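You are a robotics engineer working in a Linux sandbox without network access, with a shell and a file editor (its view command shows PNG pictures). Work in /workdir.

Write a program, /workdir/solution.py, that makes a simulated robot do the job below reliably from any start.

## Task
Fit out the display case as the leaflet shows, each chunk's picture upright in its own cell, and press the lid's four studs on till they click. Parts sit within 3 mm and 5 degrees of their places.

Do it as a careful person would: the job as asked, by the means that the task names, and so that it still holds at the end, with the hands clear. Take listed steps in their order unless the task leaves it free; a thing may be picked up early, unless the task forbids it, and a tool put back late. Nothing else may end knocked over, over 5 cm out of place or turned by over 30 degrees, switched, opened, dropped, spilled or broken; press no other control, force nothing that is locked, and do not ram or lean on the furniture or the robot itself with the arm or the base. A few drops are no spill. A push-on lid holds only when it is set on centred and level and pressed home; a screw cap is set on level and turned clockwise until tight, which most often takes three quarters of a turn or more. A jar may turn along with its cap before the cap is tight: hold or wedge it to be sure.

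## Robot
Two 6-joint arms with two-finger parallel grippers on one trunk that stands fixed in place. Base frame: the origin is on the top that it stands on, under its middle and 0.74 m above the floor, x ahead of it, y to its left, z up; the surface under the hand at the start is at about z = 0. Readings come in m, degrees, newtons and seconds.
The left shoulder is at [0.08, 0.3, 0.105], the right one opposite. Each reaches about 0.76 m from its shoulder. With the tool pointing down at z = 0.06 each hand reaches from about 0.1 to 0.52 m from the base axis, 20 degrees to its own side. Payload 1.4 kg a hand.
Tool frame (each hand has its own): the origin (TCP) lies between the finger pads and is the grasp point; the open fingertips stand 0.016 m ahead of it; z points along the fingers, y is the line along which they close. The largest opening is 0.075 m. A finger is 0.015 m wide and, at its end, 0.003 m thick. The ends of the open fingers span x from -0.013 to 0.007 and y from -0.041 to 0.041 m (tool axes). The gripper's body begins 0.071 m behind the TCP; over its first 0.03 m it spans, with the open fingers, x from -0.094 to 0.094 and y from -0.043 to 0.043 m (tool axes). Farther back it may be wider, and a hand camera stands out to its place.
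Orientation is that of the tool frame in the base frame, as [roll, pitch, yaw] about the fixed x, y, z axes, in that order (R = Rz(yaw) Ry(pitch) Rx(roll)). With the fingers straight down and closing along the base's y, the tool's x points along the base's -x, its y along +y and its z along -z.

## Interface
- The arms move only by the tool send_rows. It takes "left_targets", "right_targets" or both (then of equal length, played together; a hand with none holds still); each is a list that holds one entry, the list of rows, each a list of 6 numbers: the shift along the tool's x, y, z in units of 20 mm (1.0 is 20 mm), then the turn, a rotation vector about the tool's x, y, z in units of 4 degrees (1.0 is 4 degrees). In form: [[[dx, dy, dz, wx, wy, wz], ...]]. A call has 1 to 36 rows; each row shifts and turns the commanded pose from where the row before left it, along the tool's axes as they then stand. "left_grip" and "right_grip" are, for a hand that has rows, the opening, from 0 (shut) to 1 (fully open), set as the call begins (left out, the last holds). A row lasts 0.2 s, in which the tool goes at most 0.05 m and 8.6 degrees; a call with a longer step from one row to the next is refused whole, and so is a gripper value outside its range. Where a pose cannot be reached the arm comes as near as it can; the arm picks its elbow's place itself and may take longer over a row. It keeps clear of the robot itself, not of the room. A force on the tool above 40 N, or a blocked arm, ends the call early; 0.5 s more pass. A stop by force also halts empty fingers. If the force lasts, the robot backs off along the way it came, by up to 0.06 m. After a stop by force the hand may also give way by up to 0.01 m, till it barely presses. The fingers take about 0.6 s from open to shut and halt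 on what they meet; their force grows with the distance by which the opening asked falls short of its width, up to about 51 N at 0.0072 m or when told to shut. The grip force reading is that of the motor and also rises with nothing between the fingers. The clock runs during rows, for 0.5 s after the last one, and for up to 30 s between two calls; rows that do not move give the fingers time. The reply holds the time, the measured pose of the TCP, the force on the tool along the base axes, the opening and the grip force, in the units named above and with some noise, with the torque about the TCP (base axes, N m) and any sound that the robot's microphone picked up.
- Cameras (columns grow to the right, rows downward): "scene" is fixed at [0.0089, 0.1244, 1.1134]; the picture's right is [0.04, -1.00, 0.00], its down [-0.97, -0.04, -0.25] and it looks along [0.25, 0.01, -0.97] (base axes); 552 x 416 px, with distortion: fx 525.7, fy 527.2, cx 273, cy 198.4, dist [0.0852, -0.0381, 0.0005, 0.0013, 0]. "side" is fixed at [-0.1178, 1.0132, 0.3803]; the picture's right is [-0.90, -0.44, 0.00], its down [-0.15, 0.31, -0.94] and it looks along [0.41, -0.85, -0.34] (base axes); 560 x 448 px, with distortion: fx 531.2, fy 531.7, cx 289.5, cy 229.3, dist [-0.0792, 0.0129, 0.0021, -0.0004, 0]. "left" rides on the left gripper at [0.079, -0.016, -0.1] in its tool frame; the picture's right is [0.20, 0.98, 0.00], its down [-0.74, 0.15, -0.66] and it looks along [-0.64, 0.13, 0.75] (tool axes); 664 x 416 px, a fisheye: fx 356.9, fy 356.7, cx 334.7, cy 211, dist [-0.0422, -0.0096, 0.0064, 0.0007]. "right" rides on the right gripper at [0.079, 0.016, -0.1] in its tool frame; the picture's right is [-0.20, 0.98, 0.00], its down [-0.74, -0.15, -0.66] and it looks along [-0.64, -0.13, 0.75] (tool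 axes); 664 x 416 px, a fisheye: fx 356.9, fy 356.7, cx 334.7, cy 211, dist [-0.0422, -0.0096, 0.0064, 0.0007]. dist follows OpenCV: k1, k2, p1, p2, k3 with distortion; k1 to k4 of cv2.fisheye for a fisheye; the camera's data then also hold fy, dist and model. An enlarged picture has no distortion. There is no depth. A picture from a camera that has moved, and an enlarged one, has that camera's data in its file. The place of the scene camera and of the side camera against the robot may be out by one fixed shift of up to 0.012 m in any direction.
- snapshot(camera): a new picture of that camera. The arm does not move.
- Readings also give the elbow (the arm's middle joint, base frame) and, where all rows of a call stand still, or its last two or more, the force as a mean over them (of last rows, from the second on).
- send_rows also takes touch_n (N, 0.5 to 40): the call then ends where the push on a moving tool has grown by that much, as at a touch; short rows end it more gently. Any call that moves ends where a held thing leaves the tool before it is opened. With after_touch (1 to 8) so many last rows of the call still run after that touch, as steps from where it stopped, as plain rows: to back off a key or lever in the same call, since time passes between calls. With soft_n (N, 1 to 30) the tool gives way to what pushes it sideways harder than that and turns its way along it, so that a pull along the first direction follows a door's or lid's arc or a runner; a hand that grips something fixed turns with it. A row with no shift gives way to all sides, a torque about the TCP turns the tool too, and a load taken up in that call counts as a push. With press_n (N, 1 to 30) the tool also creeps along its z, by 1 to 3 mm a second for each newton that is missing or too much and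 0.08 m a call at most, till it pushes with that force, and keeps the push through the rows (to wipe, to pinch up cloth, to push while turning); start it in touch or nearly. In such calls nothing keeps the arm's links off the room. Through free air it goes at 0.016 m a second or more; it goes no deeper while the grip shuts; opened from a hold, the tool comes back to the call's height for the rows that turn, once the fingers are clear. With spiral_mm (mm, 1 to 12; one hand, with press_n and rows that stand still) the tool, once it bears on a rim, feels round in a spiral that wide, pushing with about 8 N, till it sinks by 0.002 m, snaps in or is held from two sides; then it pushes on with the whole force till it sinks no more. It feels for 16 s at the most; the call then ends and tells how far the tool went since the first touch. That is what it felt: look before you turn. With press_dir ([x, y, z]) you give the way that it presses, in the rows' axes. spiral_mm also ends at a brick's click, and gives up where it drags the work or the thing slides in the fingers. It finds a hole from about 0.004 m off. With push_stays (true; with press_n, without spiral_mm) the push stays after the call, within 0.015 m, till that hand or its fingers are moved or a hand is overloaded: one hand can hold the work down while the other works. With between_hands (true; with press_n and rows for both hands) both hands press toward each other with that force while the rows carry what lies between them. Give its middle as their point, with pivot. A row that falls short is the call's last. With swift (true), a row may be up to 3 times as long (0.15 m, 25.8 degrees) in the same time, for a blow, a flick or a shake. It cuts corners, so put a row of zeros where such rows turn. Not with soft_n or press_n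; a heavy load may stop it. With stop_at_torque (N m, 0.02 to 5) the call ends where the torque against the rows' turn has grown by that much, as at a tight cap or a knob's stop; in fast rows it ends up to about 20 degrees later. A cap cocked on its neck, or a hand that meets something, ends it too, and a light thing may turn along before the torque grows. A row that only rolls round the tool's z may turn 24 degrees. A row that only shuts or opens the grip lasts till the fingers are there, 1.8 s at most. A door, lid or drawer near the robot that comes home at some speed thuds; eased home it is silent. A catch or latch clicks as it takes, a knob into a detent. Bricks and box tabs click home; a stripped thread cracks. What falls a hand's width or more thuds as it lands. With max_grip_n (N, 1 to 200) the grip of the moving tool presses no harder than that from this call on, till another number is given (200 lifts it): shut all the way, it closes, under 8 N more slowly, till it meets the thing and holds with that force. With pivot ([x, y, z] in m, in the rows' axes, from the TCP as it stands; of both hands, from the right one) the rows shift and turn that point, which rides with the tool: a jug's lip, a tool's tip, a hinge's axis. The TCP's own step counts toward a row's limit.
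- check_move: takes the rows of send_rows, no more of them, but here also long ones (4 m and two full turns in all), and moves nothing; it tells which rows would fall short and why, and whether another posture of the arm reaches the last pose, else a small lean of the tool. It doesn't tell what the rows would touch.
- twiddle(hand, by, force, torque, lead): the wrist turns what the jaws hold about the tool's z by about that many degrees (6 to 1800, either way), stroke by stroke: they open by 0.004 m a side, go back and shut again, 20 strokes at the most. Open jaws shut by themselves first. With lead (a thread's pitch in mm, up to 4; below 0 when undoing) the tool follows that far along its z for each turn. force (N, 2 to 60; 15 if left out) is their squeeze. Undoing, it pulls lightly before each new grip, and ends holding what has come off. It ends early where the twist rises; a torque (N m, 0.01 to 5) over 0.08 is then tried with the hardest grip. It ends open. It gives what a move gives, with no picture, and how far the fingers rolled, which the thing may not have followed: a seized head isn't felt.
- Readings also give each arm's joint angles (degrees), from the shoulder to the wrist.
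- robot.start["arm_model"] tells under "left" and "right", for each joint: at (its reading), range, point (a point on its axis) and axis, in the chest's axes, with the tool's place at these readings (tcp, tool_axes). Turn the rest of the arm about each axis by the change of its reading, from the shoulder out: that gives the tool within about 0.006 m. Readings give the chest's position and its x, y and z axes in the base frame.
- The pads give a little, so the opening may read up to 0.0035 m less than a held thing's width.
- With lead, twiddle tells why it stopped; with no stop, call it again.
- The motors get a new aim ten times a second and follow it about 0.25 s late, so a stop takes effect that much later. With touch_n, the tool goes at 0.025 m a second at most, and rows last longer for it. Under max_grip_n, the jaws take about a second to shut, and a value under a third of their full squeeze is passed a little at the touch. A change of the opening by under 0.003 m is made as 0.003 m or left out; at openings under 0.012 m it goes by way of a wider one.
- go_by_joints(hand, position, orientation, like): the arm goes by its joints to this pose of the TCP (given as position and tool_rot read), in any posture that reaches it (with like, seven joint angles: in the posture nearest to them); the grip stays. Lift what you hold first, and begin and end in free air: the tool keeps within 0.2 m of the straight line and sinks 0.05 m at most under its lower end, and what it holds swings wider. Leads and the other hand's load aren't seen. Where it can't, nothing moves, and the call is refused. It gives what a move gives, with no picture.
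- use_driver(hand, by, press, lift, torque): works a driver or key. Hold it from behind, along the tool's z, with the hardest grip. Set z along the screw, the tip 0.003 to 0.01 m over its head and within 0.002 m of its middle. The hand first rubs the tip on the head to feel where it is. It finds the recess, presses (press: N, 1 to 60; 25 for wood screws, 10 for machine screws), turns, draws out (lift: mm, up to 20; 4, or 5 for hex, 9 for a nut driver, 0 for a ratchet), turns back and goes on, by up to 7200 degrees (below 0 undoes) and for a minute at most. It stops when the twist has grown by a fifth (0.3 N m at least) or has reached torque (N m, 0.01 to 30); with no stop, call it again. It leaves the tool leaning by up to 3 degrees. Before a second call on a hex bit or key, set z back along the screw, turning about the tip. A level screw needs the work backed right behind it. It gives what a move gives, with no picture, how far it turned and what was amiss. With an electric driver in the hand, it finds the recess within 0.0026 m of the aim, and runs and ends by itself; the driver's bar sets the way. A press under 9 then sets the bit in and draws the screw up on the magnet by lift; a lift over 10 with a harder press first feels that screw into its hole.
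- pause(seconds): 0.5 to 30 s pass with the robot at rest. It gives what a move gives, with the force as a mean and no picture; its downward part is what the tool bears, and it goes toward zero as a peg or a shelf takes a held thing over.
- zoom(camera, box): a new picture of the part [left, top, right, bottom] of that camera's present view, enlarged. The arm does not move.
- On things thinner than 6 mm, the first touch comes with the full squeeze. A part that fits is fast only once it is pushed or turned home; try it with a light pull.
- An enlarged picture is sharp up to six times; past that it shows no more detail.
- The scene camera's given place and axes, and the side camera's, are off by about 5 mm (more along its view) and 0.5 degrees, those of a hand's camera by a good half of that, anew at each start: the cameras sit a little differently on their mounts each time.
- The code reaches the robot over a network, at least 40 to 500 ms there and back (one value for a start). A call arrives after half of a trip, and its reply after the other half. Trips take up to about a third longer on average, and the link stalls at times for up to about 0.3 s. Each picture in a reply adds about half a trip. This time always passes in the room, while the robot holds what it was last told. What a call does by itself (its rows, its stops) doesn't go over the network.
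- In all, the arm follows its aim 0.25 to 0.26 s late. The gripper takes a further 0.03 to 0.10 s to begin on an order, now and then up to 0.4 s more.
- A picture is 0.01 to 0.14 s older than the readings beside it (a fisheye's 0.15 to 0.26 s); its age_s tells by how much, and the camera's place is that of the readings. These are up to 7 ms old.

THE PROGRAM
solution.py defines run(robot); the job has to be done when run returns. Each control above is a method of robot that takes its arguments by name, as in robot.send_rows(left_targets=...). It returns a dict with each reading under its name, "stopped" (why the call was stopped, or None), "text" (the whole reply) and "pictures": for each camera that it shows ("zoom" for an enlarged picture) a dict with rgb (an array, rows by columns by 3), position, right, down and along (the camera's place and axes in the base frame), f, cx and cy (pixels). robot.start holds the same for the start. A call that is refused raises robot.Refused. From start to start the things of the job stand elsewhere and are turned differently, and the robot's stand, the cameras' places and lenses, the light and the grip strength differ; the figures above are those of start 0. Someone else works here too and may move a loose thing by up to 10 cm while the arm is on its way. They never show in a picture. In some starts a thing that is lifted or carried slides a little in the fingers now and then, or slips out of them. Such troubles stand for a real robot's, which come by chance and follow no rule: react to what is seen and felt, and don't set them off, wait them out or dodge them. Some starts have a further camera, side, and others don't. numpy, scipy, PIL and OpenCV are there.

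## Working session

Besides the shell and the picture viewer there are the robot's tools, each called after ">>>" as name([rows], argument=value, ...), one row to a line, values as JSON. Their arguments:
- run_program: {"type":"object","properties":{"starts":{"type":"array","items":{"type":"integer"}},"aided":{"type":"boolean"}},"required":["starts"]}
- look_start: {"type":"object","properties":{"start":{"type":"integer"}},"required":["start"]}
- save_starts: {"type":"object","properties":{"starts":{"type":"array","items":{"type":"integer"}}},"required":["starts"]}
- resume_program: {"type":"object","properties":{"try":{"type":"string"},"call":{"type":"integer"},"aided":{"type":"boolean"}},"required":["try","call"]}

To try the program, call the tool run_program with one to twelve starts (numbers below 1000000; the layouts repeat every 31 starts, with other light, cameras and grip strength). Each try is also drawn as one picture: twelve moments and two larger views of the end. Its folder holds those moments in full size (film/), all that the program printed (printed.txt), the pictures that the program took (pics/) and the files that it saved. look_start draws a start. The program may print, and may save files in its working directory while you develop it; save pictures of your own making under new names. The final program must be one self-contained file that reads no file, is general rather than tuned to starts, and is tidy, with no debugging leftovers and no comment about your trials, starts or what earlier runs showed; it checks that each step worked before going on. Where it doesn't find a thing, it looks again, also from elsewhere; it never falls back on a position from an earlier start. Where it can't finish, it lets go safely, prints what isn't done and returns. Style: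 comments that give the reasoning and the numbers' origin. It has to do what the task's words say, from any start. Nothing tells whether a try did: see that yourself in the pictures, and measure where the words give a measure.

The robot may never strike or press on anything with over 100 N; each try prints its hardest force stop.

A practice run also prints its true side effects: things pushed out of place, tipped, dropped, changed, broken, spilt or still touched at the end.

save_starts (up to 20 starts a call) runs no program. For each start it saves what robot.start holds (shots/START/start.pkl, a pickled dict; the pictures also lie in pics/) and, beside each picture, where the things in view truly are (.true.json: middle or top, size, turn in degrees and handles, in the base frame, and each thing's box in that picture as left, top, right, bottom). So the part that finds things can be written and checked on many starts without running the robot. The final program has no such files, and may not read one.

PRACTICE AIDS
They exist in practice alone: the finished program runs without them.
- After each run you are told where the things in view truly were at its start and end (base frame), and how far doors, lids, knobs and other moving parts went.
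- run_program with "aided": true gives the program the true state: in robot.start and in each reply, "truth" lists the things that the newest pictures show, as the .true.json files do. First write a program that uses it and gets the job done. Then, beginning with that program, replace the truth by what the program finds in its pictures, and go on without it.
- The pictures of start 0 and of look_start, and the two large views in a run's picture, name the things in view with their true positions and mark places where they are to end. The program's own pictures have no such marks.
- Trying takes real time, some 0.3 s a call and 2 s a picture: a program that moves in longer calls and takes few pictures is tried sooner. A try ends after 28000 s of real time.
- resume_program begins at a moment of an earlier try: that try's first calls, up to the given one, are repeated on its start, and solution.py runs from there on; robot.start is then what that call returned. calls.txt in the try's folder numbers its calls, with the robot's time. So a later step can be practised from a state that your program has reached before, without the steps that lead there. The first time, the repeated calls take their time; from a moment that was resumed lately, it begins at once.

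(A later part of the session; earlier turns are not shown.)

```bash
cd /workdir && cat src/65_arm.py src/80_parts.py
```

```text
# ---------------------------------------------------------------- moving an arm

CARRY_HEIGHT = 0.105        # of the tool: a held part then passes 2 cm or more over the case and its lid


class Setback(Exception):
    """A step did not go as planned."""


def over(T, rise):
    """Where the tool waits before it goes to T: straight up by rise, then back along its own axis."""
    back = np.maximum(CARRY_HEIGHT - T[..., 2, 3] - rise, 0.015)
    result = T.copy()
    result[..., :3, 3] += rise * UP - back[..., None] * T[..., :3, 2]
    return result


class Arm:
    """Takes true poses and sends the commands that lead there. The true joint angles are the read
    ones plus a fixed offset, a sag in step with the joint's load, and the gears' play."""

    OFFSET_SD = np.array([1.2, 1.2, 1.2, 1.5, 2.0, 2.0]) * DEG
    SAG, SAG_SD = np.array([0, 0.04, 0.3, 0.6, 0.5, 0]) * DEG, np.array([0, 0.08, 0.15, 0.3, 0.4, 0]) * DEG   # per N m
    PLAY_SD = np.array([0.12, 0.05, 0.06, 0.12, 0.16, 0.13]) * DEG
    ROW = np.repeat([0.02, 4 * DEG], 3)         # the units of send_rows

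    def __init__(self, robot, side, belief):
        self.robot, self.side, self.belief = robot, side, belief
        self.error = np.array([np.zeros(6), self.SAG, np.zeros(6)])
        belief.admit(self, np.diag(np.r_[self.OFFSET_SD, self.SAG_SD, self.PLAY_SD] ** 2))
        self.camera = Frame(belief, self, MOUNTS[side], spread([1.5 * MM, 1.5 * MM, 4 * MM], 0.35 * DEG))
        self.q, self.load, self.clicks, self.shunned = None, None, 0, []
        self.take(robot.start)
        self.command = self.reading

    def take(self, reply):
        roll, pitch, yaw = np.array(reply[self.side + "_tool_rot"]) * DEG
        self.reading = pose(reply[self.side + "_position"], about(2, yaw) @ about(1, pitch) @ about(0, roll))
        self.gap, self.reply = reply[self.side + "_finger_gap"], reply
        self.clicks += "snap" in str(reply.get("heard")) or "click" in str(reply.get("heard"))
        q = joints_for(self.side, self.reading, beyond=1.0)
        if self.q is not None:      # a joint that moves by more than its play may come to rest anywhere in it
            moved = np.abs(q - self.q)
            keep = np.exp(-0.02 - moved / (0.5 * DEG))
            self.error[2] *= keep
            drift = (0.08 * DEG) ** 2 * moved
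            self.belief.loosen(self, np.diag(np.r_[drift, np.zeros(6), (1 - keep ** 2) * self.PLAY_SD ** 2]),
                               np.r_[np.ones(12), keep])
        self.q = q

    def has_lost_load(self):
        return self.load is not None and self.gap < self.load.lie.width[0] - 2 * MM

    def loosen(self, angle):
        self.belief.loosen(self, np.diag(np.r_[np.full(6, angle ** 2), np.zeros(12)]))

    def loads(self, q):
        """Gravity's torque on each joint, less that of a middling posture; the masses are rough guesses."""
        near = q + np.vstack([np.zeros(6), 1e-5 * np.eye(6)])
        height = skeleton(self.side, near)[..., 2] @ [0.65, 1.1, 0.9, 0.4]
        height += tool_pose(self.side, near)[:, 2] @ [-0.0445, 0, -0.09, 1]
        return 9.81 * (height[0] - height[1:]) / 1e-5 - [0, 7.4, 5.6, 0, 0, 0]

    def misreading(self, q):
        return self.error[0] + self.error[1] * self.loads(q) + self.error[2]

    @property
    def joints(self):
        return self.q + self.misreading(self.q)

    @property
    def T(self):
        return tool_pose(self.side, self.joints)

    def locate(self):
        T, *near = tool_pose(self.side, self.joints + np.vstack([np.zeros(6), 1e-4 * np.eye(6)]))
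        each = np.array([as_six(inverse(T) @ N) for N in near]).T / 1e-4
        J = np.zeros((6, len(self.belief.cov)))
        J[:, self.span] = np.c_[each, each * self.loads(self.q), each]
        return T, J

    def correct(self, change):
        self.error += change.reshape(3, 6)

    def strain(self, T):
        """How near to its limits the arm is at these poses; infinite where it cannot get there."""
        q = joints_for(self.side, T) - self.error[0]
        spare = np.minimum(q - LOWEST, HIGHEST - q).min(-1)
        slack = (UPPER_ARM + FOREARM) * (1 - np.cos((q[..., 2] - FOREARM_BEND) / 2))
        cost = (np.maximum([1.2 - spare / (9 * DEG), 3 - spare / DEG, 2 - slack / 0.016], 0) ** 2).sum(0)
        for posture in self.shunned:
            cost = cost + 6 * np.exp(-np.abs(q + self.error[0] - posture).max(-1) / (5 * DEG))
        return np.where((spare > 0) & (slack > 3 * MM), cost, np.inf)

    def allows(self, *poses):
        """Ask if the robot would go to those of these poses that lie near its own body, from which it keeps
        further than I do. Shun any that it would not."""
        for T in poses:
            if min(length(T[:2, 3] - place[:2]) for place in [*BASES.values(), 0 * UP]) > 0.19:
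                continue
            q = joints_for(self.side, T)
            row = as_six(inverse(self.command) @ self.commands_for([q])[0]) / self.ROW
            if "no clear posture" in self.robot.check_move(**{self.side + "_targets": [[row.tolist()]]})["text"]:
                trace("refused", self.side, q / DEG)
                self.shunned.append(q)
                return False
        return True

    def solids(self, q=None):
        """The arm as (shape, pose) pairs, to tell what it hides and what it stands in the way of."""
        q = self.joints if q is None else q
        cube = block((-1, 1), (-1, 1), (-1, 1)) @ about(2, -q[0])
        lumps = [centre + cube * radius for centre, radius in zip(*limb_balls(self.side, q))]
        limbs = [[BASES[self.side] + 0.04 * cube, lumps[2]], lumps[3:7], lumps[6:]]
        return [(Shape([(np.vstack(limb), HIDING) for limb in limbs]), np.eye(4)),
                (hand_shape(round(self.gap, 3)), tool_pose(self.side, q))]

    def send(self, commands, gap=None, **options):
        """Run through these commanded poses, one row each. Tells why the robot stopped early, if it did."""
        if gap is not None:
            options[self.side + "_grip"] = float(np.clip(gap / WIDEST, 0, 1))
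        for first in range(0, len(commands), 36):
            poses = [self.command, *commands[first:first + 36]]
            rows = [(as_six(inverse(A) @ B) / self.ROW).tolist() for A, B in zip(poses, poses[1:])]
            self.take(self.robot.send_rows(**{self.side + "_targets": [rows]}, **options))
            self.command = poses[-1]
            trace("send", self.side, len(rows), options, self.reply)
            if self.reply["stopped"] or "press_n" in options:
                self.command = self.reading
                return self.reply["stopped"]
        return None

    def commands_for(self, path):
        return tool_pose(self.side, np.array([q - self.misreading(q) for q in path]))

    def commands_near(self, poses):
        """Commands for true poses close by, which keep the strain that the joints are under now."""
        here, *commands = self.commands_for(joints_for(self.side, np.array([self.T, *poses]), beyond=1.0))
        return [advanced(T, apart(here, self.command)) for T in commands]

    def commands_along(self, path, step, rest=2):
        """Rows along a fine path of true joint angles, easing in and out, with some still rows at the end."""
        poses = self.commands_for(path)
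        lag = apart(poses[0], self.command)
        changes = np.array([apart(A, B) for A, B in zip(poses, poses[1:])])
        effort = np.maximum(np.linalg.norm(changes[:, :3], axis=1) / step, np.linalg.norm(changes[:, 3:], axis=1) / (7 * DEG))
        effort = np.r_[0, np.cumsum(effort + 1e-9)]
        count = int(effort[-1] + 2.0)
        pace = np.minimum(np.minimum(np.arange(count) + 1, count - np.arange(count)), 2.5)
        commands = []
        for done in np.cumsum(pace) / pace.sum():
            at = np.interp(done * effort[-1], effort, np.arange(len(poses)))
            k = min(int(at), len(changes) - 1)
            commands.append(advanced(poses[k], (at - k) * changes[k] + (1 - done) * lag))
        return commands + commands[-1:] * rest

    def straight(self, *goals):
        """Joint angles along straight lines of the tool through these poses."""
        corners = [self.T, *goals]
        poses = [advanced(A, share * apart(A, B)) for A, B in zip(corners, goals) for share in np.linspace(0, 1, 6)]
        if np.isnan(joints_for(self.side, goals[-1])).any():
            raise Setback("out of reach")
        return joints_for(self.side, np.array(poses), beyond=1.0)

    def follow(self, path, step=0.04, gap=None, free=True):
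        """Go along a path that should meet nothing; free: it ends touching nothing, too."""
        stopped = self.send(self.commands_along(path, step), gap)
        short = length(apart(self.reading, self.command)[:3])
        if free or short > 0.02:
            self.command = self.reading         # from here on, steps count from where the arm came to rest
        if stopped or short > 0.02:
            self.shunned.append(path[-1])
            raise Setback(f"the {self.side} arm was held up")

    def move(self, *goals, step=0.015, gap=None, free=True):
        self.follow(self.straight(*goals), step, gap, free)

    def withdraw(self, rise):
        """Go straight up and then back along the tool; near the arm's limits, a little inward or outward too."""
        inward = unit((BASES[self.side] - self.T[:3, 3]) * [1, 1, 0])
        aside = np.array([0, 0.015, -0.015, 0.03, -0.03, 0.05])
        goals = np.array([shifted(over(self.T, rise), far * inward) for far in aside])
        self.move(shifted(self.T, rise * UP), goals[np.argmin(self.strain(goals) + 300 * np.abs(aside))], step=0.012)

    def settle(self, goal, gap=None):
        """Go to a nearby pose exactly. Friction leaves a joint up to a third of a degree off its
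        command; a shiver that dies away brings it to the middle of that band."""
        commands = self.commands_along(self.straight(goal), 0.015, rest=0)
        q = joints_for(self.side, commands[-1])
        swing = np.linspace(0.6, 0.1, 10) * (-1) ** np.arange(10) * DEG
        shiver = tool_pose(self.side, q + np.outer(swing, [1, 0.7, -1, 1, 1, 1]))
        if self.send(commands + list(shiver) + commands[-1:] * 2, gap):
            raise Setback(f"the {self.side} arm was held up")
        self.command = self.reading

    def grip(self, gap, **options):
        self.send([self.command] * 5, gap, **options)


# ---------------------------------------------------------------- the parts and the ways to hold them

HALF_TURN = standing(0, 0, np.pi)
BOTH_WAYS = [(0, 0), (180, 0)]


def grip_set(yaws, tilts, tip_height, contact=(-0.5, 10.5), offsets=(0,)):
    """Tool poses over the spot where a part lies, and a cost for each; yaws are (degrees, cost) pairs. The hand only ever
    tilts about the line along which it closes, so the pads stay upright. The pads' point contact (x, z in mm) lies over
    the part's middle, or by an offset nearer the camera; the fingers' lowest corner is at tip_height."""
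    grips, costs = [], []
    for (yaw, cost), tilt, offset in itertools.product(yaws, tilts, offsets):
        R = about(1, np.pi - tilt * DEG)
        lowest = min((R @ [x, 0, 15.5])[2] for x in (FINGER_EDGE, -5.5))
        place = np.array([-offset - (R @ [contact[0], 0, contact[1]])[0], 0, tip_height - lowest]) * MM
        grips.append(standing(0, 0, yaw * DEG) @ pose(place, R))
        costs.append(cost + (tilt / 22) ** 2 + abs(abs(offset) - abs(offsets[0])) / 50)
    return np.array(grips), np.array(costs)


def taking_over(held, grips):
    """The cost of each of these grips, on a part that the other hand holds with the grip held, for being near that hand."""
    balls = hand_balls("left", 0.03)
    points = balls[:, :3] @ grips[:, :3, :3].transpose(0, 2, 1) + grips[:, None, :3, 3]
    room = (hand_shape(0.044).clearance(held, points) - balls[:, 3]).min(1)
    return np.where(room > 8 * MM, 2 * np.maximum(1 - room / 0.03, 0), np.inf)


class Lie:
    """A way in which a part may lie: turned by R and showing this shape. grips are tool poses in the part's frame,
    width is the range of what the fingers then close on, and opening what they come with."""

    def __init__(self, shape, width, opening, grips, costs, R=np.eye(3)):
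        self.shape, self.width, self.opening, self.costs, self.T = shape, width, opening, costs, shape.resting(R)
        self.grips = inverse(self.T) @ grips


class Tipped(Lie):
    """A round part on its side (90 degrees) or on its head (180)."""

    def __init__(self, shape, angle, width, opening):
        R, yaws = about(1, angle * DEG), [(yaw, 0) for yaw in range(0, 360, 30 if angle == 180 else 180)]
        tip_height = carry(shape.resting(R), shape.middle)[2] / MM - 6.2
        super().__init__(shape, width, opening, *grip_set(yaws, range(-35, 56, 5), tip_height, (1, 12.5)), R)

    def rolled(self, grip):
        """The hand can tilt over by 75 degrees without meeting the table; let go so, the part topples on to its next face."""
        ways = [self.shape.resting(self.T[:3, :3] @ turn(angle * DEG * grip[:3, 1])) for angle in (-75, 75)]
        return min(ways, key=lambda T: 2 * lean_of(T) - lean_of(T @ grip))

    def can_roll(self, grip):
        T = self.rolled(grip) @ grip
        return -36 < np.arctan2(-T[2, 0], -T[2, 2]) / DEG < 51


class Cornered(Lie):
    """An upright round part in a tight spot, from which a hand that also leans sideways can lift it into the open."""

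    def __init__(self, shape, width, opening):
        plain, costs = grip_set([(yaw, 0) for yaw in range(0, 360, 15)], range(-35, 56, 5), 1.5, (-1, 11))
        leans = np.array([0, -10, 10, -18, 18, -25, 25]) * DEG      # any more, and the upper finger misses a stud
        grips = [pose((opening / 2 + 3 * MM) * abs(np.sin(lean)) * UP, turn(np.cross(grip[:3, 1], UP) * lean)) @ grip
                 for lean in leans for grip in plain]
        super().__init__(shape, width, opening, np.array(grips), np.add.outer((leans / (15 * DEG)) ** 2, costs / 2).ravel())


class Part(Thing):
    """A thing to be fitted. seats are its allowed poses on its site, the case or a pin; depth is how far it goes straight
    down into them. gives tells how far closing fingers may shift it (mm) and turn it about each axis (degrees)."""

    symmetric, gives, tolerance = True, (1.0, 0.7, 0.7, 1.0), np.array([6, 6, 9]) * MM

    def __init__(self, name, site, seat):
        super().__init__(site.belief, name, self.upright.shape)
        self.site, self.seat, self.lie, self.fitted, self.clicked = site, seat, self.upright, False, False

    @property
    def seats(self):
        return [self.seat, self.seat @ HALF_TURN][:1 + self.symmetric]

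    def homes(self):
        return [self.site.T @ self.seat] * self.handled

    def ways_to_take(self):
        """Each time a lie, an opening and a cost. Where there is little room, the fingers may come barely open."""
        return [(self.lie, self.lie.opening, 0), (self.lie, self.lie.width[1] + MM, 3)]

    def settle_in(self, planned):
        """Closing fingers draw a part to their middle and may turn it a little."""
        self.local = shifted(self.local, [0, -carry(self.local, self.shape.middle)[1], 0])
        self.loosen(self.gives[0] * MM, np.array(self.gives[1:]) * DEG)

    def correct(self, change):
        turns = not isinstance(self.shape, Turned)      # a round part's turn is mine to choose
        super().correct(change * [1, 1, 1, 1, 1, turns])


def divider_lies(shape, tip_height, offset, flat_shape, flat_offsets):
    """A divider is held by its faces. When it lies flat it can only be taken by its edges, beside its notches."""
    by_faces = grip_set(BOTH_WAYS, range(-30, 36, 5), tip_height, offsets=[offset])
    by_edges = grip_set(BOTH_WAYS, range(-20, 21, 10), 0.6, (0.7, 13), np.outer(flat_offsets, [1, -1]).ravel())
    return Lie(shape, (3 * MM, 8 * MM), 0.02, *by_faces), Lie(flat_shape, (0.025, 0.031), 0.044, *by_edges, about(0, np.pi / 2))


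class Divider(Part):
    depth, enough, pitch, vague, yaws = 0.036, 0.45, 3 * MM, 2, np.arange(0, 180, 3) * DEG

    def __init__(self, name, case, seat, rack, groove):
        super().__init__(name, case, seat)
        self.rack, self.groove, self.reach = rack, groove, self.shape.high[0] + 0.015
        self.reset(rack, groove, spread([1.0 * MM, 0.3 * MM, 0.3 * MM], [1.0 * DEG, 0.1 * DEG, 0.2 * DEG]))

    def homes(self):
        return super().homes() + [self.rack.T @ self.groove]

    def slats(self, picture, area, half_width, level):
        stencil = functools.partial(slat_stencil, self.shape.high[0] / MM, half_width)
        return sweep(picture, stencil, level, self.reach, self.pitch, self.yaws, area)

    def guesses(self, picture, area):
        return self.slats(picture, area, 4, DIVIDER_HEIGHT)

    def fallen_spots(self, picture, area):
        return self.slats(picture, area, 13, 6 * MM)

    def lies_at(self, spot):
        return [(spot @ way @ self.flat.T, self.flat, 2 * DEG) for way in (np.eye(4), HALF_TURN)]

    def settle_in(self, planned):
        super().settle_in(planned)
        if self.lie is self.upright:        # its faces lie on the pads
            self.assume(self.parent, planned, [0.1, 0.3 * MM, 0.1], [0.5 * DEG, 1.0, 0.3 * DEG])
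        else:
            self.loosen(0, [4 * DEG, DEG, DEG])


class LongDivider(Divider):
    # Held between the middle notch and the next.
    upright, flat = divider_lies(LONG_DIVIDER, 12, -18, LONG_FLAT, (22, 48, 92, 120))


class ShortDivider(Divider):
    # Held off its middle, so that the fingers end up beside the long divider.
    upright, flat = divider_lies(SHORT_DIVIDER, 14, 27, SHORT_FLAT, (30, 15, 52))


class RoundPart(Part):
    def ways_to_take(self):
        if self.lie is self.cornered:
            self.lie = self.upright
        return super().ways_to_take() + [(self.cornered, self.cornered.opening, 3.5)] * (self.lie is self.upright)

    def fallen_spots(self, picture, area):
        return Thing.guesses(self, picture, area)

    def lies_at(self, spot):
        return [(spot, self.upright, 1.0), (spot @ self.on_head.T, self.on_head, 1.0)] + [
            (spot @ standing(0, 0, yaw * DEG) @ self.on_side.T, self.on_side, 15 * DEG) for yaw in range(0, 360, 45)]


class ChunkPart(RoundPart):
    stencil, level, reach, pitch, enough, symmetric = staticmethod(chunk_stencil), 0.01, 0.027, 3 * MM, 0.45, False
    depth, gives, tolerance = 0.036, (1.5, 1.5, 1.5, 7.0), np.array([1.9, 1.9, 5]) * MM
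    on_side, on_head = (Tipped(LUMP, angle, (0.025, 0.039), 0.054) for angle in (90, 180))
    favour = 1.0        # if its picture shows, that settles it

    def __init__(self, colour, case, seat):
        # Its flattest sides are those above and below the picture.
        grips = grip_set(BOTH_WAYS + [(90, 0.5), (270, 0.5)], range(-30, 51, 5), 4, (-2.5, 8))
        self.upright = Lie(Chunk(colour), (0.025, 0.039), 0.052, *grips)
        self.cornered = Cornered(self.upright.shape, (0.025, 0.042), 0.046)
        super().__init__(f"{colour} chunk", case, seat)

    def guesses(self, picture, area):
        return [standing(*picture.on_level(uv, CHUNK_HEIGHT)[:2], yaw)
                for _, colour, uv, yaw in chunks_in(picture, *area.ravel()) if colour == self.upright.shape.colour]

    def fallen_spots(self, picture, area):
        """Among other things it is no lump on the mat, but its picture may show."""
        near = inverse(picture.T) @ standing(*self.T[:2, 3])
        T, _ = self.upright.shape.search(picture, near, 0.13, np.arange(0, 360, 12) * DEG)
        return [picture.T @ T] + super().fallen_spots(picture, area)

    def confirm(self, picture):
        """On its side, its outline is the same either way round; the end that faces the camera is painted or not."""
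        if self.lie is self.on_side:
            near_end = CHUNK_HEIGHT * ((inverse(self.T) @ picture.T)[2, 3] > CHUNK_HEIGHT / 2)
            tints = tint(picture.sample(picture.pixel(carry(self.T, level_grid(8, MM, near_end)))))
            if (length(tints.std((0, 1))) > 0.18) != (near_end > 0):
                self.rest_at(self.T @ pose(CHUNK_HEIGHT * UP, about(0, np.pi)), 3 * MM, 5 * DEG)


class LidPart(Part):
    stencil, level, reach, pitch, enough, depth = staticmethod(brass_stencil), 0.0135, 0.024, 2 * MM, 0.4, 0.03
    upright = Lie(LID, (0.017, 0.024), 0.04, *grip_set([(yaw, 0) for yaw in range(0, 360, 30)], range(-10, 41, 5), 7))

    def guesses(self, picture, area):
        for knob in super().guesses(picture, area):
            yaw, haze = lid_yaw(picture, knob[:3, 3])
            if haze > 0.2:
                yield knob @ standing(0, 0, yaw)

    fallen_spots = guesses

    def lies_at(self, spot):
        return [(spot, self.upright, 3 * DEG)]


class Stud(RoundPart):
    stencil, level, reach, pitch, enough, depth = staticmethod(brass_stencil), 0.008, 0.024, 2 * MM, 0.45, 0.02
    upright = Lie(STUD, (0.012, 0.018), 0.032, *grip_set([(yaw, 0) for yaw in range(0, 360, 15)], range(-30, 56, 5), 4))
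    on_side, on_head = (Tipped(STUD, angle, (0.012, 0.018), 0.032) for angle in (90, 180))
    cornered = Cornered(STUD, (0.012, 0.022), 0.025)

    @property
    def seats(self):
        return [self.seat @ standing(0, 0, yaw * DEG) for yaw in range(0, 360, 15)]
```

```bash
cd /workdir && cat src/70_room.py
```

```text
# ---------------------------------------------------------------- the room: looking, and keeping clear

class Thing(Frame):
    """A thing on the table. How it is searched for: stencil, the height and reach of that, the grid's
    pitch, the turns to try, and the share of its outline that must show for it to count as seen."""

    stencil, level, reach, pitch, yaws, enough = None, 0.0, 0.2, 5 * MM, (0.0,), 0.55
    vague = 1.2         # how far off the stencil's best place may be, in pitches
    least = 20          # with fewer edge points, a find may be a stretch of some other thing
    lie = upright = None
    favour = 0.05       # the lead in that share that it is given for being upright
    handled = False     # once it has been handled, it may lie in any way and on anything

    def __init__(self, belief, name, shape):
        super().__init__(belief, belief, np.eye(4), np.eye(6))
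        self.name, self.shape, self.known, self.in_doubt = name, shape, False, False

    def rest_at(self, T, shift, angle, lie=None):
        """Believe it to rest at about T. If that is on the mat, its height and lean are certain."""
        if lie:
            self.lie, self.shape = lie, lie.shape
        height, lean = 0.2 * MM, 0.001
        if carry(T, self.shape.corners)[:, 2].min() > MM or np.abs(T[2, :3]).max() < np.cos(DEG):
            across = np.sqrt(self.shape.radius ** 2 - (self.shape.high - self.shape.middle) ** 2)
            height, lean = 5 * MM, np.minimum(8 * MM / across, (3 if self.lie is self.upright else 10) * DEG)
        self.reset(self.belief, T, in_own_axes(T, spread([shift, shift, height], [0, 0, angle])) + spread(0, lean))

    def guesses(self, picture, area):
        return sweep(picture, self.stencil, self.level, self.reach, self.pitch, self.yaws, area)

    def homes(self):
        """Poses in or on other things where it may have stayed."""
        return []

    def confirm(self, picture):
        """Settle what its outline leaves open."""

    def surroundings(self):
        return self.T[:2, 3] + np.array([[-1], [1]]) * (0.15 + self.reach)


class Case(Thing):
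    stencil, level, yaws, least = staticmethod(case_stencil), RIM, np.arange(0, 180, 4) * DEG, 120
    enough = 0.5

    def guesses(self, picture, area):
        """From above it looks the same either way round, so its front is taken to face as it did."""
        return [T if T[:3, 0] @ self.T[:3, 0] > 0 else T @ HALF_TURN for T in super().guesses(picture, area)]


class Rack(Thing):
    stencil, level, pitch, yaws, enough = staticmethod(rack_stencil), 0.0325, 4 * MM, np.arange(0, 360, 5) * DEG, 0.5
    least = 60

    def guesses(self, picture, area):
        """But for the long divider's ends, it looks the same the other way round."""
        for T in super().guesses(picture, area):
            yield from (T, T @ standing(0, RACK_SEATS[3][1, 3], np.pi))


class Pin(Thing):
    least = 10


class Leaflet(Thing):
    stencil, reach, yaws, enough, vague = staticmethod(leaflet_stencil), 0.25, np.arange(-40, 41, 2) * DEG, 0.7, 4

    def guesses(self, picture, area):
        """The foot of the back wall looks much the same, but has no mat beyond its ends."""
        back = mat_bounds(picture)[1, 0]
        return [T for T in super().guesses(picture, area) if T[0, 3] < back - 0.05]


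# The robot's own fixed parts: each arm's foot plate with the space over it that the robot refuses
# to enter, each arm's column, and the camera mast between them.
FIXTURES = [(Shape([(box((-40, 40), (-102, 102), (0, 4)), HIDING), (box((-27, 27), (-95, 95), (0, 45)), HIDING),
                    (np.vstack([circle(0.036, z, 12) for z in (0, 0.06)]), HIDING),
                    (np.vstack([circle(0.056, z, 12) for z in (0.06, 0.145)]), HIDING)]), standing(*base[:2]))
            for base in BASES.values()]
FIXTURES += [(Shape([(np.vstack([circle(0.052, z, 12) for z in (0, 0.06)]), HIDING)]), np.eye(4))]
MAST = Shape([(box((-250, 35), (-32, 32), (0, 800)), HIDING)]), np.eye(4)       # it leans back within this
FOLDED = np.array([-55, 146, 25, 0, 0]) * DEG       # all joints but the swing: low and short, so it hides little


def lookouts():
    """Postures from which a hand's camera overlooks the table, either aslant or straight down."""
    postures = []
    for reach in 0.18, 0.27, 0.36:
        q = joints_for("left", pose(BASES["left"] + [reach, 0, 0.03], about(1, np.pi)))
        for swing, wrist in itertools.product(range(-130, 131, 13), [(0, 0), (0, 90), (0, -90), (-30, 90), (30, -90)]):
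            postures.append(np.r_[swing * DEG, q[1:4], np.radians(wrist)])
    return np.array(postures)


LOOKOUTS = lookouts()


class Room:
    def __init__(self, robot):
        self.robot, self.belief = robot, Belief()
        self.arms = [Arm(robot, side, self.belief) for side in BASES]
        self.lenses = {name: Picture(robot.start["pictures"][name], name) for name in ("scene", *BASES)}
        self.cameras = {arm.side: arm.camera for arm in self.arms}
        self.cameras["scene"] = Frame(self.belief, self.belief, self.lenses["scene"].T, spread([0.007, 0.007, 0.01], 0.6 * DEG))
        self.things, self.mat = [], None

    # ---- pictures

    def picture(self, camera, box=None):
        if box is None:
            result = Picture(self.robot.snapshot(camera=camera)["pictures"][camera], camera)
        else:
            result = Picture(self.robot.zoom(camera=camera, box=[int(v) for v in box])["pictures"]["zoom"], camera)
        result.T = self.cameras[camera].T
        trace("picture", result)
        return result

    def close_up(self, camera, points):
        """A picture enlarged to these points of the room, as far as they are in view."""
        lens = self.lenses[camera]
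        uv = lens.project(carry(inverse(self.cameras[camera].T), points)).reshape(-1, 2)
        size = np.array([lens.width, lens.height])
        low, high = np.clip(uv.min(0) - 12, 0, size), np.clip(uv.max(0) + 12, 0, size)
        return self.picture(camera, np.r_[low, high] if (high - low > 20).all() else None)

    def sharp_scene(self):
        whole = self.picture("scene")
        size = np.array([whole.width, whole.height])
        boxes = [np.r_[np.maximum(size * cell // 3 - 6, 0), np.minimum(size * (cell + 1) // 3 + 6, size)]
                 for cell in np.array(list(np.ndindex(3, 3)))]
        return mosaic(whole, [self.picture("scene", box) for box in boxes])

    def calibrate_camera(self, arm):
        """Find how a hand's camera sits from where it sees the open fingers."""
        guess, J = self.belief.between(arm.camera, arm)
        fit = fit_edges(self.lenses[arm.side], FingerOutline(arm.gap), guess, J @ self.belief.cov @ J.T)
        if fit.share > 0.4:
            self.belief.learn(J, fit, spread(0.15 * MM, 0.15 * DEG))

    # ---- measuring and finding

    def solids(self, without=(), arms=()):
        return (FIXTURES + [(thing.shape, thing.T) for thing in self.things if thing.known and thing not in without] +
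                [solid for arm in arms for solid in arm.solids()])

    def hidden(self, camera, points, solids):
        view = inverse(self.cameras[camera].T)
        X = carry(view, points)
        return cast([(shape, view @ T) for shape, T in solids], unit(X))[0] < np.linalg.norm(X, axis=1)

    def hand_of(self, frame):
        while frame is not self.belief and frame not in self.arms:
            frame = frame.parent
        return frame

    def fit(self, thing, picture, cov):
        """Fit a thing about where it is believed to be. What stands or rides with it shifts along with it."""
        view = inverse(self.cameras[picture.camera].T)
        guess = view @ thing.T
        along = [other for other in self.things
                 if other.known and other is not thing and self.hand_of(other) is self.hand_of(thing)]
        fixed = [(shape, view @ T) for shape, T in self.solids(along + [thing], self.arms * picture.shows_arms)]
        along = [(other.shape, inverse(thing.T) @ other.T) for other in along]
        fit = thing.shape.fit(picture, guess, cov + spread(0.05 * MM, 0.02 * DEG),
                              lambda T: fixed + [(shape, T @ offset) for shape, offset in along])
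        trace("fit", thing, [picture], guess, cov, fit, fixed + [(shape, fit.T @ offset) for shape, offset in along])
        return fit

    def doubt(self, thing, fit, picture):
        """The error that a fit has however good it looks. Blur and my sizes misplace an edge a little,
        which in a small thing makes a large error of distance and tilt."""
        eye = inverse(fit.T)[:3, 3] - thing.shape.middle
        share = 0.001 + (0.05 * MM + thing.shape.smear * length(eye) / picture.focal[0]) / thing.shape.high[0]
        return spread(0.1 * MM, share * np.array([2, 2, 0.5])) + np.pad(np.outer(eye, eye) * share ** 2, (0, 3))

    def measure(self, thing, picture, *slacks):
        """Refine a thing's pose from a picture; False if it is not seen. It may have moved by the first slack or,
        if that gives no good fit, by the next; the arm may then also be further off than was thought."""
        camera, tried = self.cameras[picture.camera], []
        _, J = self.belief.between(camera, thing)
        arms = [arm for arm in self.arms if (arm is camera.parent) != (arm is self.hand_of(thing))]
        astray = sum(J[:, arm.span][:, :6] @ J[:, arm.span][:, :6].T for arm in arms)
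        for k, slack in enumerate(slacks):
            fit = self.fit(thing, picture, 2 * J @ self.belief.cov @ J.T + slack + astray * ((0.2 + 0.6 * k) * DEG) ** 2)
            tried.append((fit.share * (fit.count >= thing.least / 2) - 0.07 * k, k, fit))
            if max(tried)[0] > thing.enough + 0.2:
                break
        share, k, fit = max(tried)
        if share < thing.enough:
            return False
        doubt = self.doubt(thing, fit, picture)
        self.belief.loosen(thing, slacks[k])
        for arm, angle in itertools.product(arms, (0.1, 0.2, 0.3, 0.5)):
            if self.belief.surprise(J, fit, doubt) > 3.5:
                trace("surprise", self.belief.surprise(J, fit, doubt))
                arm.loosen(angle * DEG)
        trace("measured", self, thing, camera, fit, doubt)
        self.belief.learn(J, fit, doubt)
        return True

    def let_down(self, thing, shape, T):
        """The pose in which a thing of this shape, let down level from over T, comes to rest on what is under it."""
        middle, level = carry(T, shape.middle) * [1, 1, 0], np.arange(0, 0.06, 0.5 * MM)
        foot = (shape.spread_points(0.85) - shape.middle) @ T[:3, :3].T * [1, 1, 0]
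        columns, heights = middle + foot[:, None] + level[:, None] * UP, np.zeros(len(foot))
        for other, place in self.solids([thing])[len(FIXTURES):]:
            heights = np.maximum(heights, (level * (other.clearance(place, columns) <= 0)).max(1))
        steepest = 0.6 if shape.radius > 0.05 else 0
        *slope, height = linprog([0, 0, 1], -(foot + UP), -heights, bounds=[(-steepest, steepest)] * 2 + [(0, 1)]).x
        return pose(middle + height * UP, turn(np.arctan([slope[1], -slope[0], 0]))) @ shifted(T, -middle)

    def rests(self, thing, shape, T, eye):
        """A thing that seems to lie on the mat at T may also lie nearer to the eye, on top of something."""
        sight, rests = eye - carry(T, shape.middle), [T]
        for height in 0, RIM:
            for _ in range(2):
                rest = self.let_down(thing, shape, shifted(T, sight * [1, 1, 0] * height / sight[2]))
                height = (carry(rest, shape.middle) - carry(T, shape.middle))[2]
            if all(np.abs(rest - earlier).max() > 0.006 for earlier in rests):
                rests.append(rest)
        core, others = shape.spread_points(0.6), self.solids([thing])[len(FIXTURES):]
        return [rest for rest in rests if all(other.clearance(place, carry(rest, core)).min() > -MM for other, place in others)]

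    def on_mat(self, T):
        return ((T[:2, 3] > self.mat[0]) & (T[:2, 3] < self.mat[1] + 0.03)).all()

    def guesses(self, thing, picture, area):
        """Where a picture may show a thing: each time a picture to judge by, a pose, a lie and how vague the turn is."""

        def enlarged(T):
            if not thing.handled or picture.camera != "scene":
                return picture
            return self.close_up("scene", carry(T, thing.shape.corners)[:, None] + box((-30, 30), (-30, 30), (0, 20)))

        def best(count, spots, others):         # leaving out what is just a detail of one of the others
            behind = ((T, picture.on_level(picture.pixel([T[:3, 3] + thing.level * UP]), 5 * MM)) for T in spots)
            return itertools.islice((T for T, point in behind if self.on_mat(T) and not self.hidden(picture.camera, point, others)[0]), count)

        narrow, small = np.ptp(thing.shape.corners[:, 1]) < 0.05, thing.shape.radius < 0.05
        others = self.solids([thing], self.arms * picture.shows_arms)
        for T in [*thing.homes(), *best(2 if thing.handled else 6, thing.guesses(picture, area), others if narrow else [])]:
            yield enlarged(T), T, thing.upright, 3 * DEG
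        if thing.handled:
            parts = self.solids([other for other in self.things if other is thing or not other.lie], self.arms)
            for spot in best(3, thing.fallen_spots(picture, area), parts if small else []):
                view = enlarged(spot)
                for T, lie, vague in thing.lies_at(spot):
                    yield from ((view, rest, lie, vague) for rest in self.rests(thing, lie.shape, T, picture.T[:3, 3]))

    def choose(self, thing, guesses):
        """Believe a thing to lie as in that of these guesses which fits its picture best; False if none fits."""
        before, tried = (thing.parent, thing.local, thing.lie, thing.shape, self.belief.cov.copy()), []
        for picture, guess, lie, vague in guesses:
            camera = self.cameras[picture.camera]
            thing.rest_at(guess, 0.1, 1.0, lie)
            G, J = self.belief.between(camera, thing)
            ray = unit(inverse(G)[:3, 3])       # the guess tells the direction in which it lies, and its turn
            told = np.pad(np.eye(3) - np.outer(ray, ray), (0, 3)) / (thing.vague * thing.pitch) ** 2
            told[3:, 3:] = np.outer(guess[2, :3], guess[2, :3]) / vague ** 2
            fit = self.fit(thing, picture, np.linalg.inv(np.linalg.inv(J @ self.belief.cov @ J.T) + told))
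            if fit.share >= thing.enough and fit.count >= thing.least and self.on_mat(camera.T @ fit.T):
                merit = fit.count / (fit.count / fit.share + 2 * thing.least * thing.handled)      # a few points prove little
                tried.append((merit + thing.favour * (lie is thing.upright), len(tried), picture, guess, lie, J, fit))
            else:
                tried.append((0, len(tried)))
            if len(tried) % 2 == 0 and max(tried)[0] > thing.enough + thing.favour + 0.15 and not thing.handled:
                break
        if not tried or not max(tried)[0]:
            thing.parent, thing.local, thing.lie, thing.shape, self.belief.cov = before
            return False
        _, _, picture, guess, lie, J, fit = max(tried)
        thing.rest_at(guess, 0.1, 1.0, lie)
        self.belief.learn(J, fit, self.doubt(thing, fit, picture))
        thing.known, thing.in_doubt, picture.T = True, thing.handled, camera.T
        thing.confirm(picture)
        trace("found", self, thing)
        return True

    def find(self, thing, picture, area=TABLE):
        """Search a picture for a thing that lies somewhere on the table."""
        picture.T = self.cameras[picture.camera].T
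        return self.choose(thing, list(self.guesses(thing, picture, area)))

    # ---- keeping clear

    def clearance(self, arm, q, gap, load=None, without=(), beside=None):
        """For each row of joint angles, the least distance of the arm from anything else. load is (thing, its pose
        in the hand); the things in without do not count; beside lists solids to go by instead of the other arm's."""
        balls = hand_balls(arm.side, gap)
        if load:
            thing, held = load
            points = np.vstack([thing.shape.corners[::1 + len(thing.shape.corners) // 24], thing.shape.edges[::5, :3]])
            balls = np.vstack([balls, np.c_[carry(held, points), np.zeros(len(points))]])
            without = [*without, thing]
        T = tool_pose(arm.side, q)
        hand = balls[:, :3] @ T[:, :3, :3].transpose(0, 2, 1) + T[:, None, :3, 3]
        limbs, thickness = limb_balls(arm.side, q)
        points, radii = np.concatenate([hand, limbs[:, 2:]], 1), np.r_[balls[:, 3], thickness[2:]]
        # The table, and the walls that stand along the mat's far and right edges.
        room = np.minimum(points[..., 2], np.minimum(self.mat[1, 0] - points[..., 0], points[..., 1] - self.mat[0, 1]) - 0.01)
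        for shape, place in [MAST] + self.solids(without) + (self.other(arm).solids() if beside is None else beside):
            room = np.minimum(room, shape.clearance(place, points) - shape.berth)
        own = np.linalg.norm(hand[:, :, None] - limbs[:, None, :4], axis=3) - thickness[:4] - balls[:, 3:]
        return np.minimum((room - radii).min(1), own.min((1, 2)) - 0.01)

    def route(self, arm, goal, gap):
        """A clear path of joint angles: straight if that will do, else by the shortest detour among many tried."""
        load = arm.load and (arm.load, arm.load.local)
        start, rng = arm.joints, np.random.default_rng(0)
        ends = self.clearance(arm, np.array([start, goal]), gap, load)
        lifted = joints_for(arm.side, shifted(tool_pose(arm.side, np.array([start, goal])), 0.04 * UP))
        routes = [[], list(lifted), [np.r_[start[0], FOLDED]], [np.r_[goal[0], FOLDED]],
                  [np.r_[start[0], FOLDED], np.r_[goal[0], FOLDED]]]
        for size in np.linspace(0.1, 0.9, 120):
            corners = start + np.outer(np.sort(rng.random(2)), goal - start)
            routes.append(corners + rng.standard_normal(6) * size * [0.4, 0.6, 0.6, 0.6, 0, 0.6])
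            corners[:, 1:4] = LOOKOUTS[rng.integers(len(LOOKOUTS)), 1:4]        # drawn in, with the hand hanging down
            routes.append(corners + rng.standard_normal((2, 6)) * size * [0.2, 0.1, 0.1, 0.1, 0, 1.0])
        routes = [np.array([start, *corners, goal]) for corners in routes
                  if all(((q > LOWEST + 0.04) & (q < HIGHEST - 0.04)).all() and q[2] > 0.5 for q in corners)]
        for corners in sorted(routes, key=lambda r: np.linalg.norm(np.diff(r, axis=0), axis=1).sum()):
            path = np.vstack([np.linspace(a, b, int(np.abs(b - a).max() / (3 * DEG)) + 3) for a, b in zip(corners, corners[1:])])
            # Two centimetres of room, but near either end no more than there is at that end.
            from_ends = np.abs(path[:, None] - [start, goal]).max(2)
            needed = np.minimum(0.02, (ends - 2 * MM + 0.03 * from_ends).min(1))
            if (self.clearance(arm, path, gap, load) >= needed).all():
                return path
        arm.shunned.append(goal)
        raise Setback(f"no clear way for the {arm.side} arm")

    def other(self, arm):
        return self.arms[arm is self.arms[0]]

    def make_way(self, arm, goal):
        """Have the other arm folded away, well clear of where this one is to go."""
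        other, there = self.other(arm), arm.solids(goal)
        folded = np.abs(other.q[1:] - FOLDED).max() < 0.2
        if not other.load and (not folded or self.clearance(other, other.joints[None], other.gap, beside=there)[0] < 0.03):
            self.park(other, clear_of=there)

    def may_go(self, arm, *poses):
        self.make_way(arm, joints_for(arm.side, poses[0]))
        return arm.allows(*poses)

    def travel(self, arm, goal, gap=None):
        self.make_way(arm, goal)
        arm.follow(self.route(arm, goal, max(arm.gap, gap or 0)), gap=gap)

    def park(self, arm, keep_in_view=None, clear_of=()):
        """Fold an arm away, swung to where it hides the fewest of these points from the scene camera."""
        outward = np.sign(BASES[arm.side][1])
        postures = np.array([np.r_[swing * outward * DEG, FOLDED] for swing in (10, 0, -15, 40, -35, 70, 100, 130)])
        room = self.clearance(arm, postures, arm.gap, beside=[*self.other(arm).solids(), *clear_of])
        postures = postures[room >= min(0.03, room.max())]
        if keep_in_view is not None:
            postures = sorted(postures, key=lambda q: self.hidden("scene", keep_in_view, arm.solids(q)).sum())
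        for posture in postures:
            if np.abs(arm.joints - posture).max() < 0.1:
                return
            with contextlib.suppress(Setback):
                return arm.follow(self.route(arm, posture, arm.gap))
        raise Setback(f"no room to fold the {arm.side} arm")

    def look_from_elsewhere(self, points, facing=None, arms=None):
        """Bring a hand's camera to where it sees most of these points (of faces with these normals).
        Gives its picture and which points it shows; no picture if none can be seen."""
        views = []
        for arm in arms or self.arms:
            postures = LOOKOUTS[self.clearance(arm, LOOKOUTS, arm.gap, beside=[]) > 0.025]
            hand = [(hand_shape(WIDEST), inverse(arm.camera.local))]
            for q, T in zip(postures, tool_pose(arm.side, postures) @ arm.camera.local):
                X, toward = carry(inverse(T), points), unit(T[:3, 3] - points)
                distance = np.linalg.norm(X, axis=1)
                square = (toward * (UP if facing is None else facing)).sum(1)
                shows = self.lenses[arm.side].inside(self.lenses[arm.side].project(X), 30) & (square > 0.4) & (distance < 0.42)
                shows[shows] = np.isinf(cast(hand, unit(X[shows]))[0])
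                views.append(((shows * (1 + square - distance)).sum(), arm, q, shows))
        for worth, arm, q, shows in sorted(views, key=lambda view: -view[0])[:5]:
            if worth > 0:
                with contextlib.suppress(Setback):
                    self.travel(arm, q, None if arm.load else WIDEST)
                    return self.picture(arm.side), shows
        return None, None

    def overview(self):
        """A sharp picture of the whole table, put together from two postures of the arms so that they hide little."""
        first = self.sharp_scene()
        if self.mat is None:
            self.mat = mat_bounds(first)
        arms = [solid for arm in self.arms for solid in arm.solids()]
        points, _, shows = from_above(first, 0, 0.02, self.mat)
        unseen = points[shows][self.hidden("scene", points[shows], arms)]
        for arm in self.arms:
            self.park(arm, unseen)
        second = self.sharp_scene()
        pixels = np.stack(np.meshgrid(np.arange(0, first.width, 8), np.arange(0, first.height, 8)), -1)
        ground = first.on_level(pixels.reshape(-1, 2), 0)
        covered = self.hidden("scene", ground, [solid for arm in self.arms for solid in arm.solids()])
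        covered = cv2.dilate(np.float32(covered).reshape(pixels.shape[:2]), np.ones((5, 5)))
        covered *= ~self.hidden("scene", ground, arms).reshape(covered.shape)
        blend = cv2.resize(cv2.blur(covered, (3, 3)), (first.width, first.height))[..., None]
        second.rgb, second.shows_arms = second.rgb + blend * (first.rgb - second.rgb), False
        trace("overview", self, second)
        return second
```

```bash
cd /workdir && sed -n 240,263p src/90_job.py && cat ed.py sm.sh ev.sh lg.sh && ls runs* -d 2>/dev/null; ls | head -80; cat exp/e5.py; cat exp/e11.py
```

```text
        if not held:
            raise Setback(f"the fingers missed the {part.name}")

    def close_on(self, arm, part, lie, grip):
        """Shut the fingers on a part. If they do not meet it, they open again."""
        T, opening = part.T @ grip, arm.gap
        if length(apart(arm.T, T)[:3]) > 1.2 * MM:
            arm.move(T)
        trace("at grasp", apart(arm.T, T) / U_)
        arm.grip(0)
        part.handled = True
        if not lie.width[0] - 2 * MM < arm.gap < lie.width[1] + 2 * MM:
            arm.grip(opening)
            self.belief.loosen(part, in_own_axes(part.T, spread([5 * MM, 5 * MM, 0], [0, 0, 0.1])))
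            return False
        part.ride_on(arm)
        arm.load, part.lie, part.shape, part.fitted = part, lie, lie.shape, False
        part.settle_in(inverse(grip))
        return True

    def sight_part(self, arm, part):
        picture = self.picture(arm.side)
        if part.parent is not self.belief:
            self.sight(self.rack if part.parent is self.rack else self.case, picture)
def sub(p,*pairs):
    p='/workdir/src/'+p if '/' not in p else p
    import glob; p=glob.glob(p+'*')[0]; s=open(p).read()
    for a,b in zip(pairs[::2],pairs[1::2]):
        assert s.count(a)==1,(s.count(a),a)
        s=s.replace(a,b)
    open(p,'w').write(s)
#!/bin/bash
# sm.sh run-prefix : setbacks etc.
for d in runs/$1*; do echo "== $d $(tail -1 $d/log.txt | cut -c1-100)"; grep -h "SETBACK\|heard\|Error\|DONE\|stopped in${2:+\\|$2}" $d/log.txt | sed 's/  */ /g; s/send \(.\) .*gap [0-9.]*/\1/; s/; the commanded.*//; s/(the readings.*//' | cut -c1-150 | awk '{k=$0; sub(/^ *[0-9]+ [0-9]+ (SETBACK#[0-9]+)?/,"",k); if(k!=p)print; p=k}' | head -${3:-25}; done
#!/bin/bash
for d in runs/$1*; do echo "== $d $(tail -2 $d/log.txt | tr '\n' ' ' | sed 's/.*  *\([0-9]* DONE\)/\1/' | cut -c1-120)"; grep -h "DROP\|SETB\|dragged\|heard\|stopped in${2:+\\|$2}" $d/log.txt | sed 's/  */ /g; s/^ *[0-9]* //; s/send \(.\) .*gap [0-9.]*/\1/; s/; the commanded.*//; s/ install place//; s/divider//; s/\(\.[0-9]\)[0-9]\([] ]\)/\1\2/g; s/ x \[[^]]*\]//' | awk '{k=$0; sub(/^ *[0-9]+ (SETBACK#[0-9]+)?/,"",k); if(k!=p && !(p~/DROP/ && k~/held up|thud/) && k!~/^ *. heard: thud *$/)print; if(k!~/thud/)p=k}' | cut -c1-140 | head -${3:-25}; done
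#!/bin/bash
# lg.sh run from-pattern [n]
sed -n "/$2/,\$p" runs/$1/log.txt | grep -v "in hand\|^ *[~^]*$\|^    [a-z]" | sed 's/ sd .*//; s/  */ /g; s/_grip//' | cut -c1-${4:-170} | head -${3:-60}
runs
__pycache__
batch.py
build.sh
c1.py
c2.py
c3.py
c4.py
c5.py
cal1.py
cal2.py
cal3.py
cal4.py
cal5.py
cal6.py
cal7.py
cal8.py
cal9.py
calib.py
crop.py
dev.py
ed.py
ev.sh
exp
f0.py
f1.py
f2.py
f3.py
f4.py
fake.py
fits.py
g1.py
g2.py
g3.py
k1.py
k2.py
k3.py
k4.py
k5.py
k6.py
k7.py
k8.py
k9.py
lg.sh
m1.py
m2.py
mont.py
ortho.py
pics
refit.py
reg.pkl
reg.py
runs
shots
sm.sh
solution.py
src
src_bak24
st.py
start0
studfit.py
t1.py
t2.py
t3.py
t4.py
t5.py
tab.py
v
why.py
import traceback
_run=run
def run(robot):
    try: _run(robot); log('DONE')
    except Exception: log(traceback.format_exc())
import traceback
def run(robot):
    job=Job(robot)
    try:
        job.persist(job.survey); job.persist(job.find_front)
        stud=job.studs[1]; seat=job.persist(lambda: job.bring(job.fetch(stud))); arm=job.hand_of(stud)
        rng=np.random.default_rng(1); k=0
        for off in (2,3,4):
          for rep in range(2):
            for method in ('s3','s6','w4','w6'):
                arm.move(job.tool_at(stud, seat, 0.028)); job.see_both(arm)
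                job.line_up(arm, seat, 0.013, 0.5*MM)
                way=(inverse(stud.site.T)@arm.T)[:3,0]*[1,1,0]; way=unit(way)*off*MM*(1 if rep else -1)
                arm.settle(job.tool_at(stud, shifted(seat,way), 0.012))
                job.press(arm,3); h0=job.height_over(stud,seat); t0=time.time(); o0=as_six(inverse(seat)@inverse(stud.site.T)@stud.T)/U_
                if h0>5*MM:
                    if method[0]=='s': job.press(arm,8,spiral_mm=int(method[1]))
                    else:
                        n=np.arange(1,34); r=int(method[1])*MM*np.minimum((n+8)/36,(33-n)/4).clip(0,1)
                        job.press(arm,3,arm.commands_near([shifted(arm.T,[a*np.cos(b),a*np.sin(b),0]) for a,b in zip(r,n*1.0)]))
                log('RESULT',method,off*(1 if rep else -1),'%.1f > %.1f'%(h0/MM,job.height_over(stud,seat)/MM),'%ds'%(time.time()-t0),o0[:2],as_six(inverse(seat)@inverse(stud.site.T)@stud.T)/U_,tr('disp'))
                job.case.loosen([MM, MM, 0], [0, 0, 0.3 * DEG])
                if arm.clicks: return
                arm.move(shifted(arm.T,0.014*UP))
    except Exception: log(traceback.format_exc())
```

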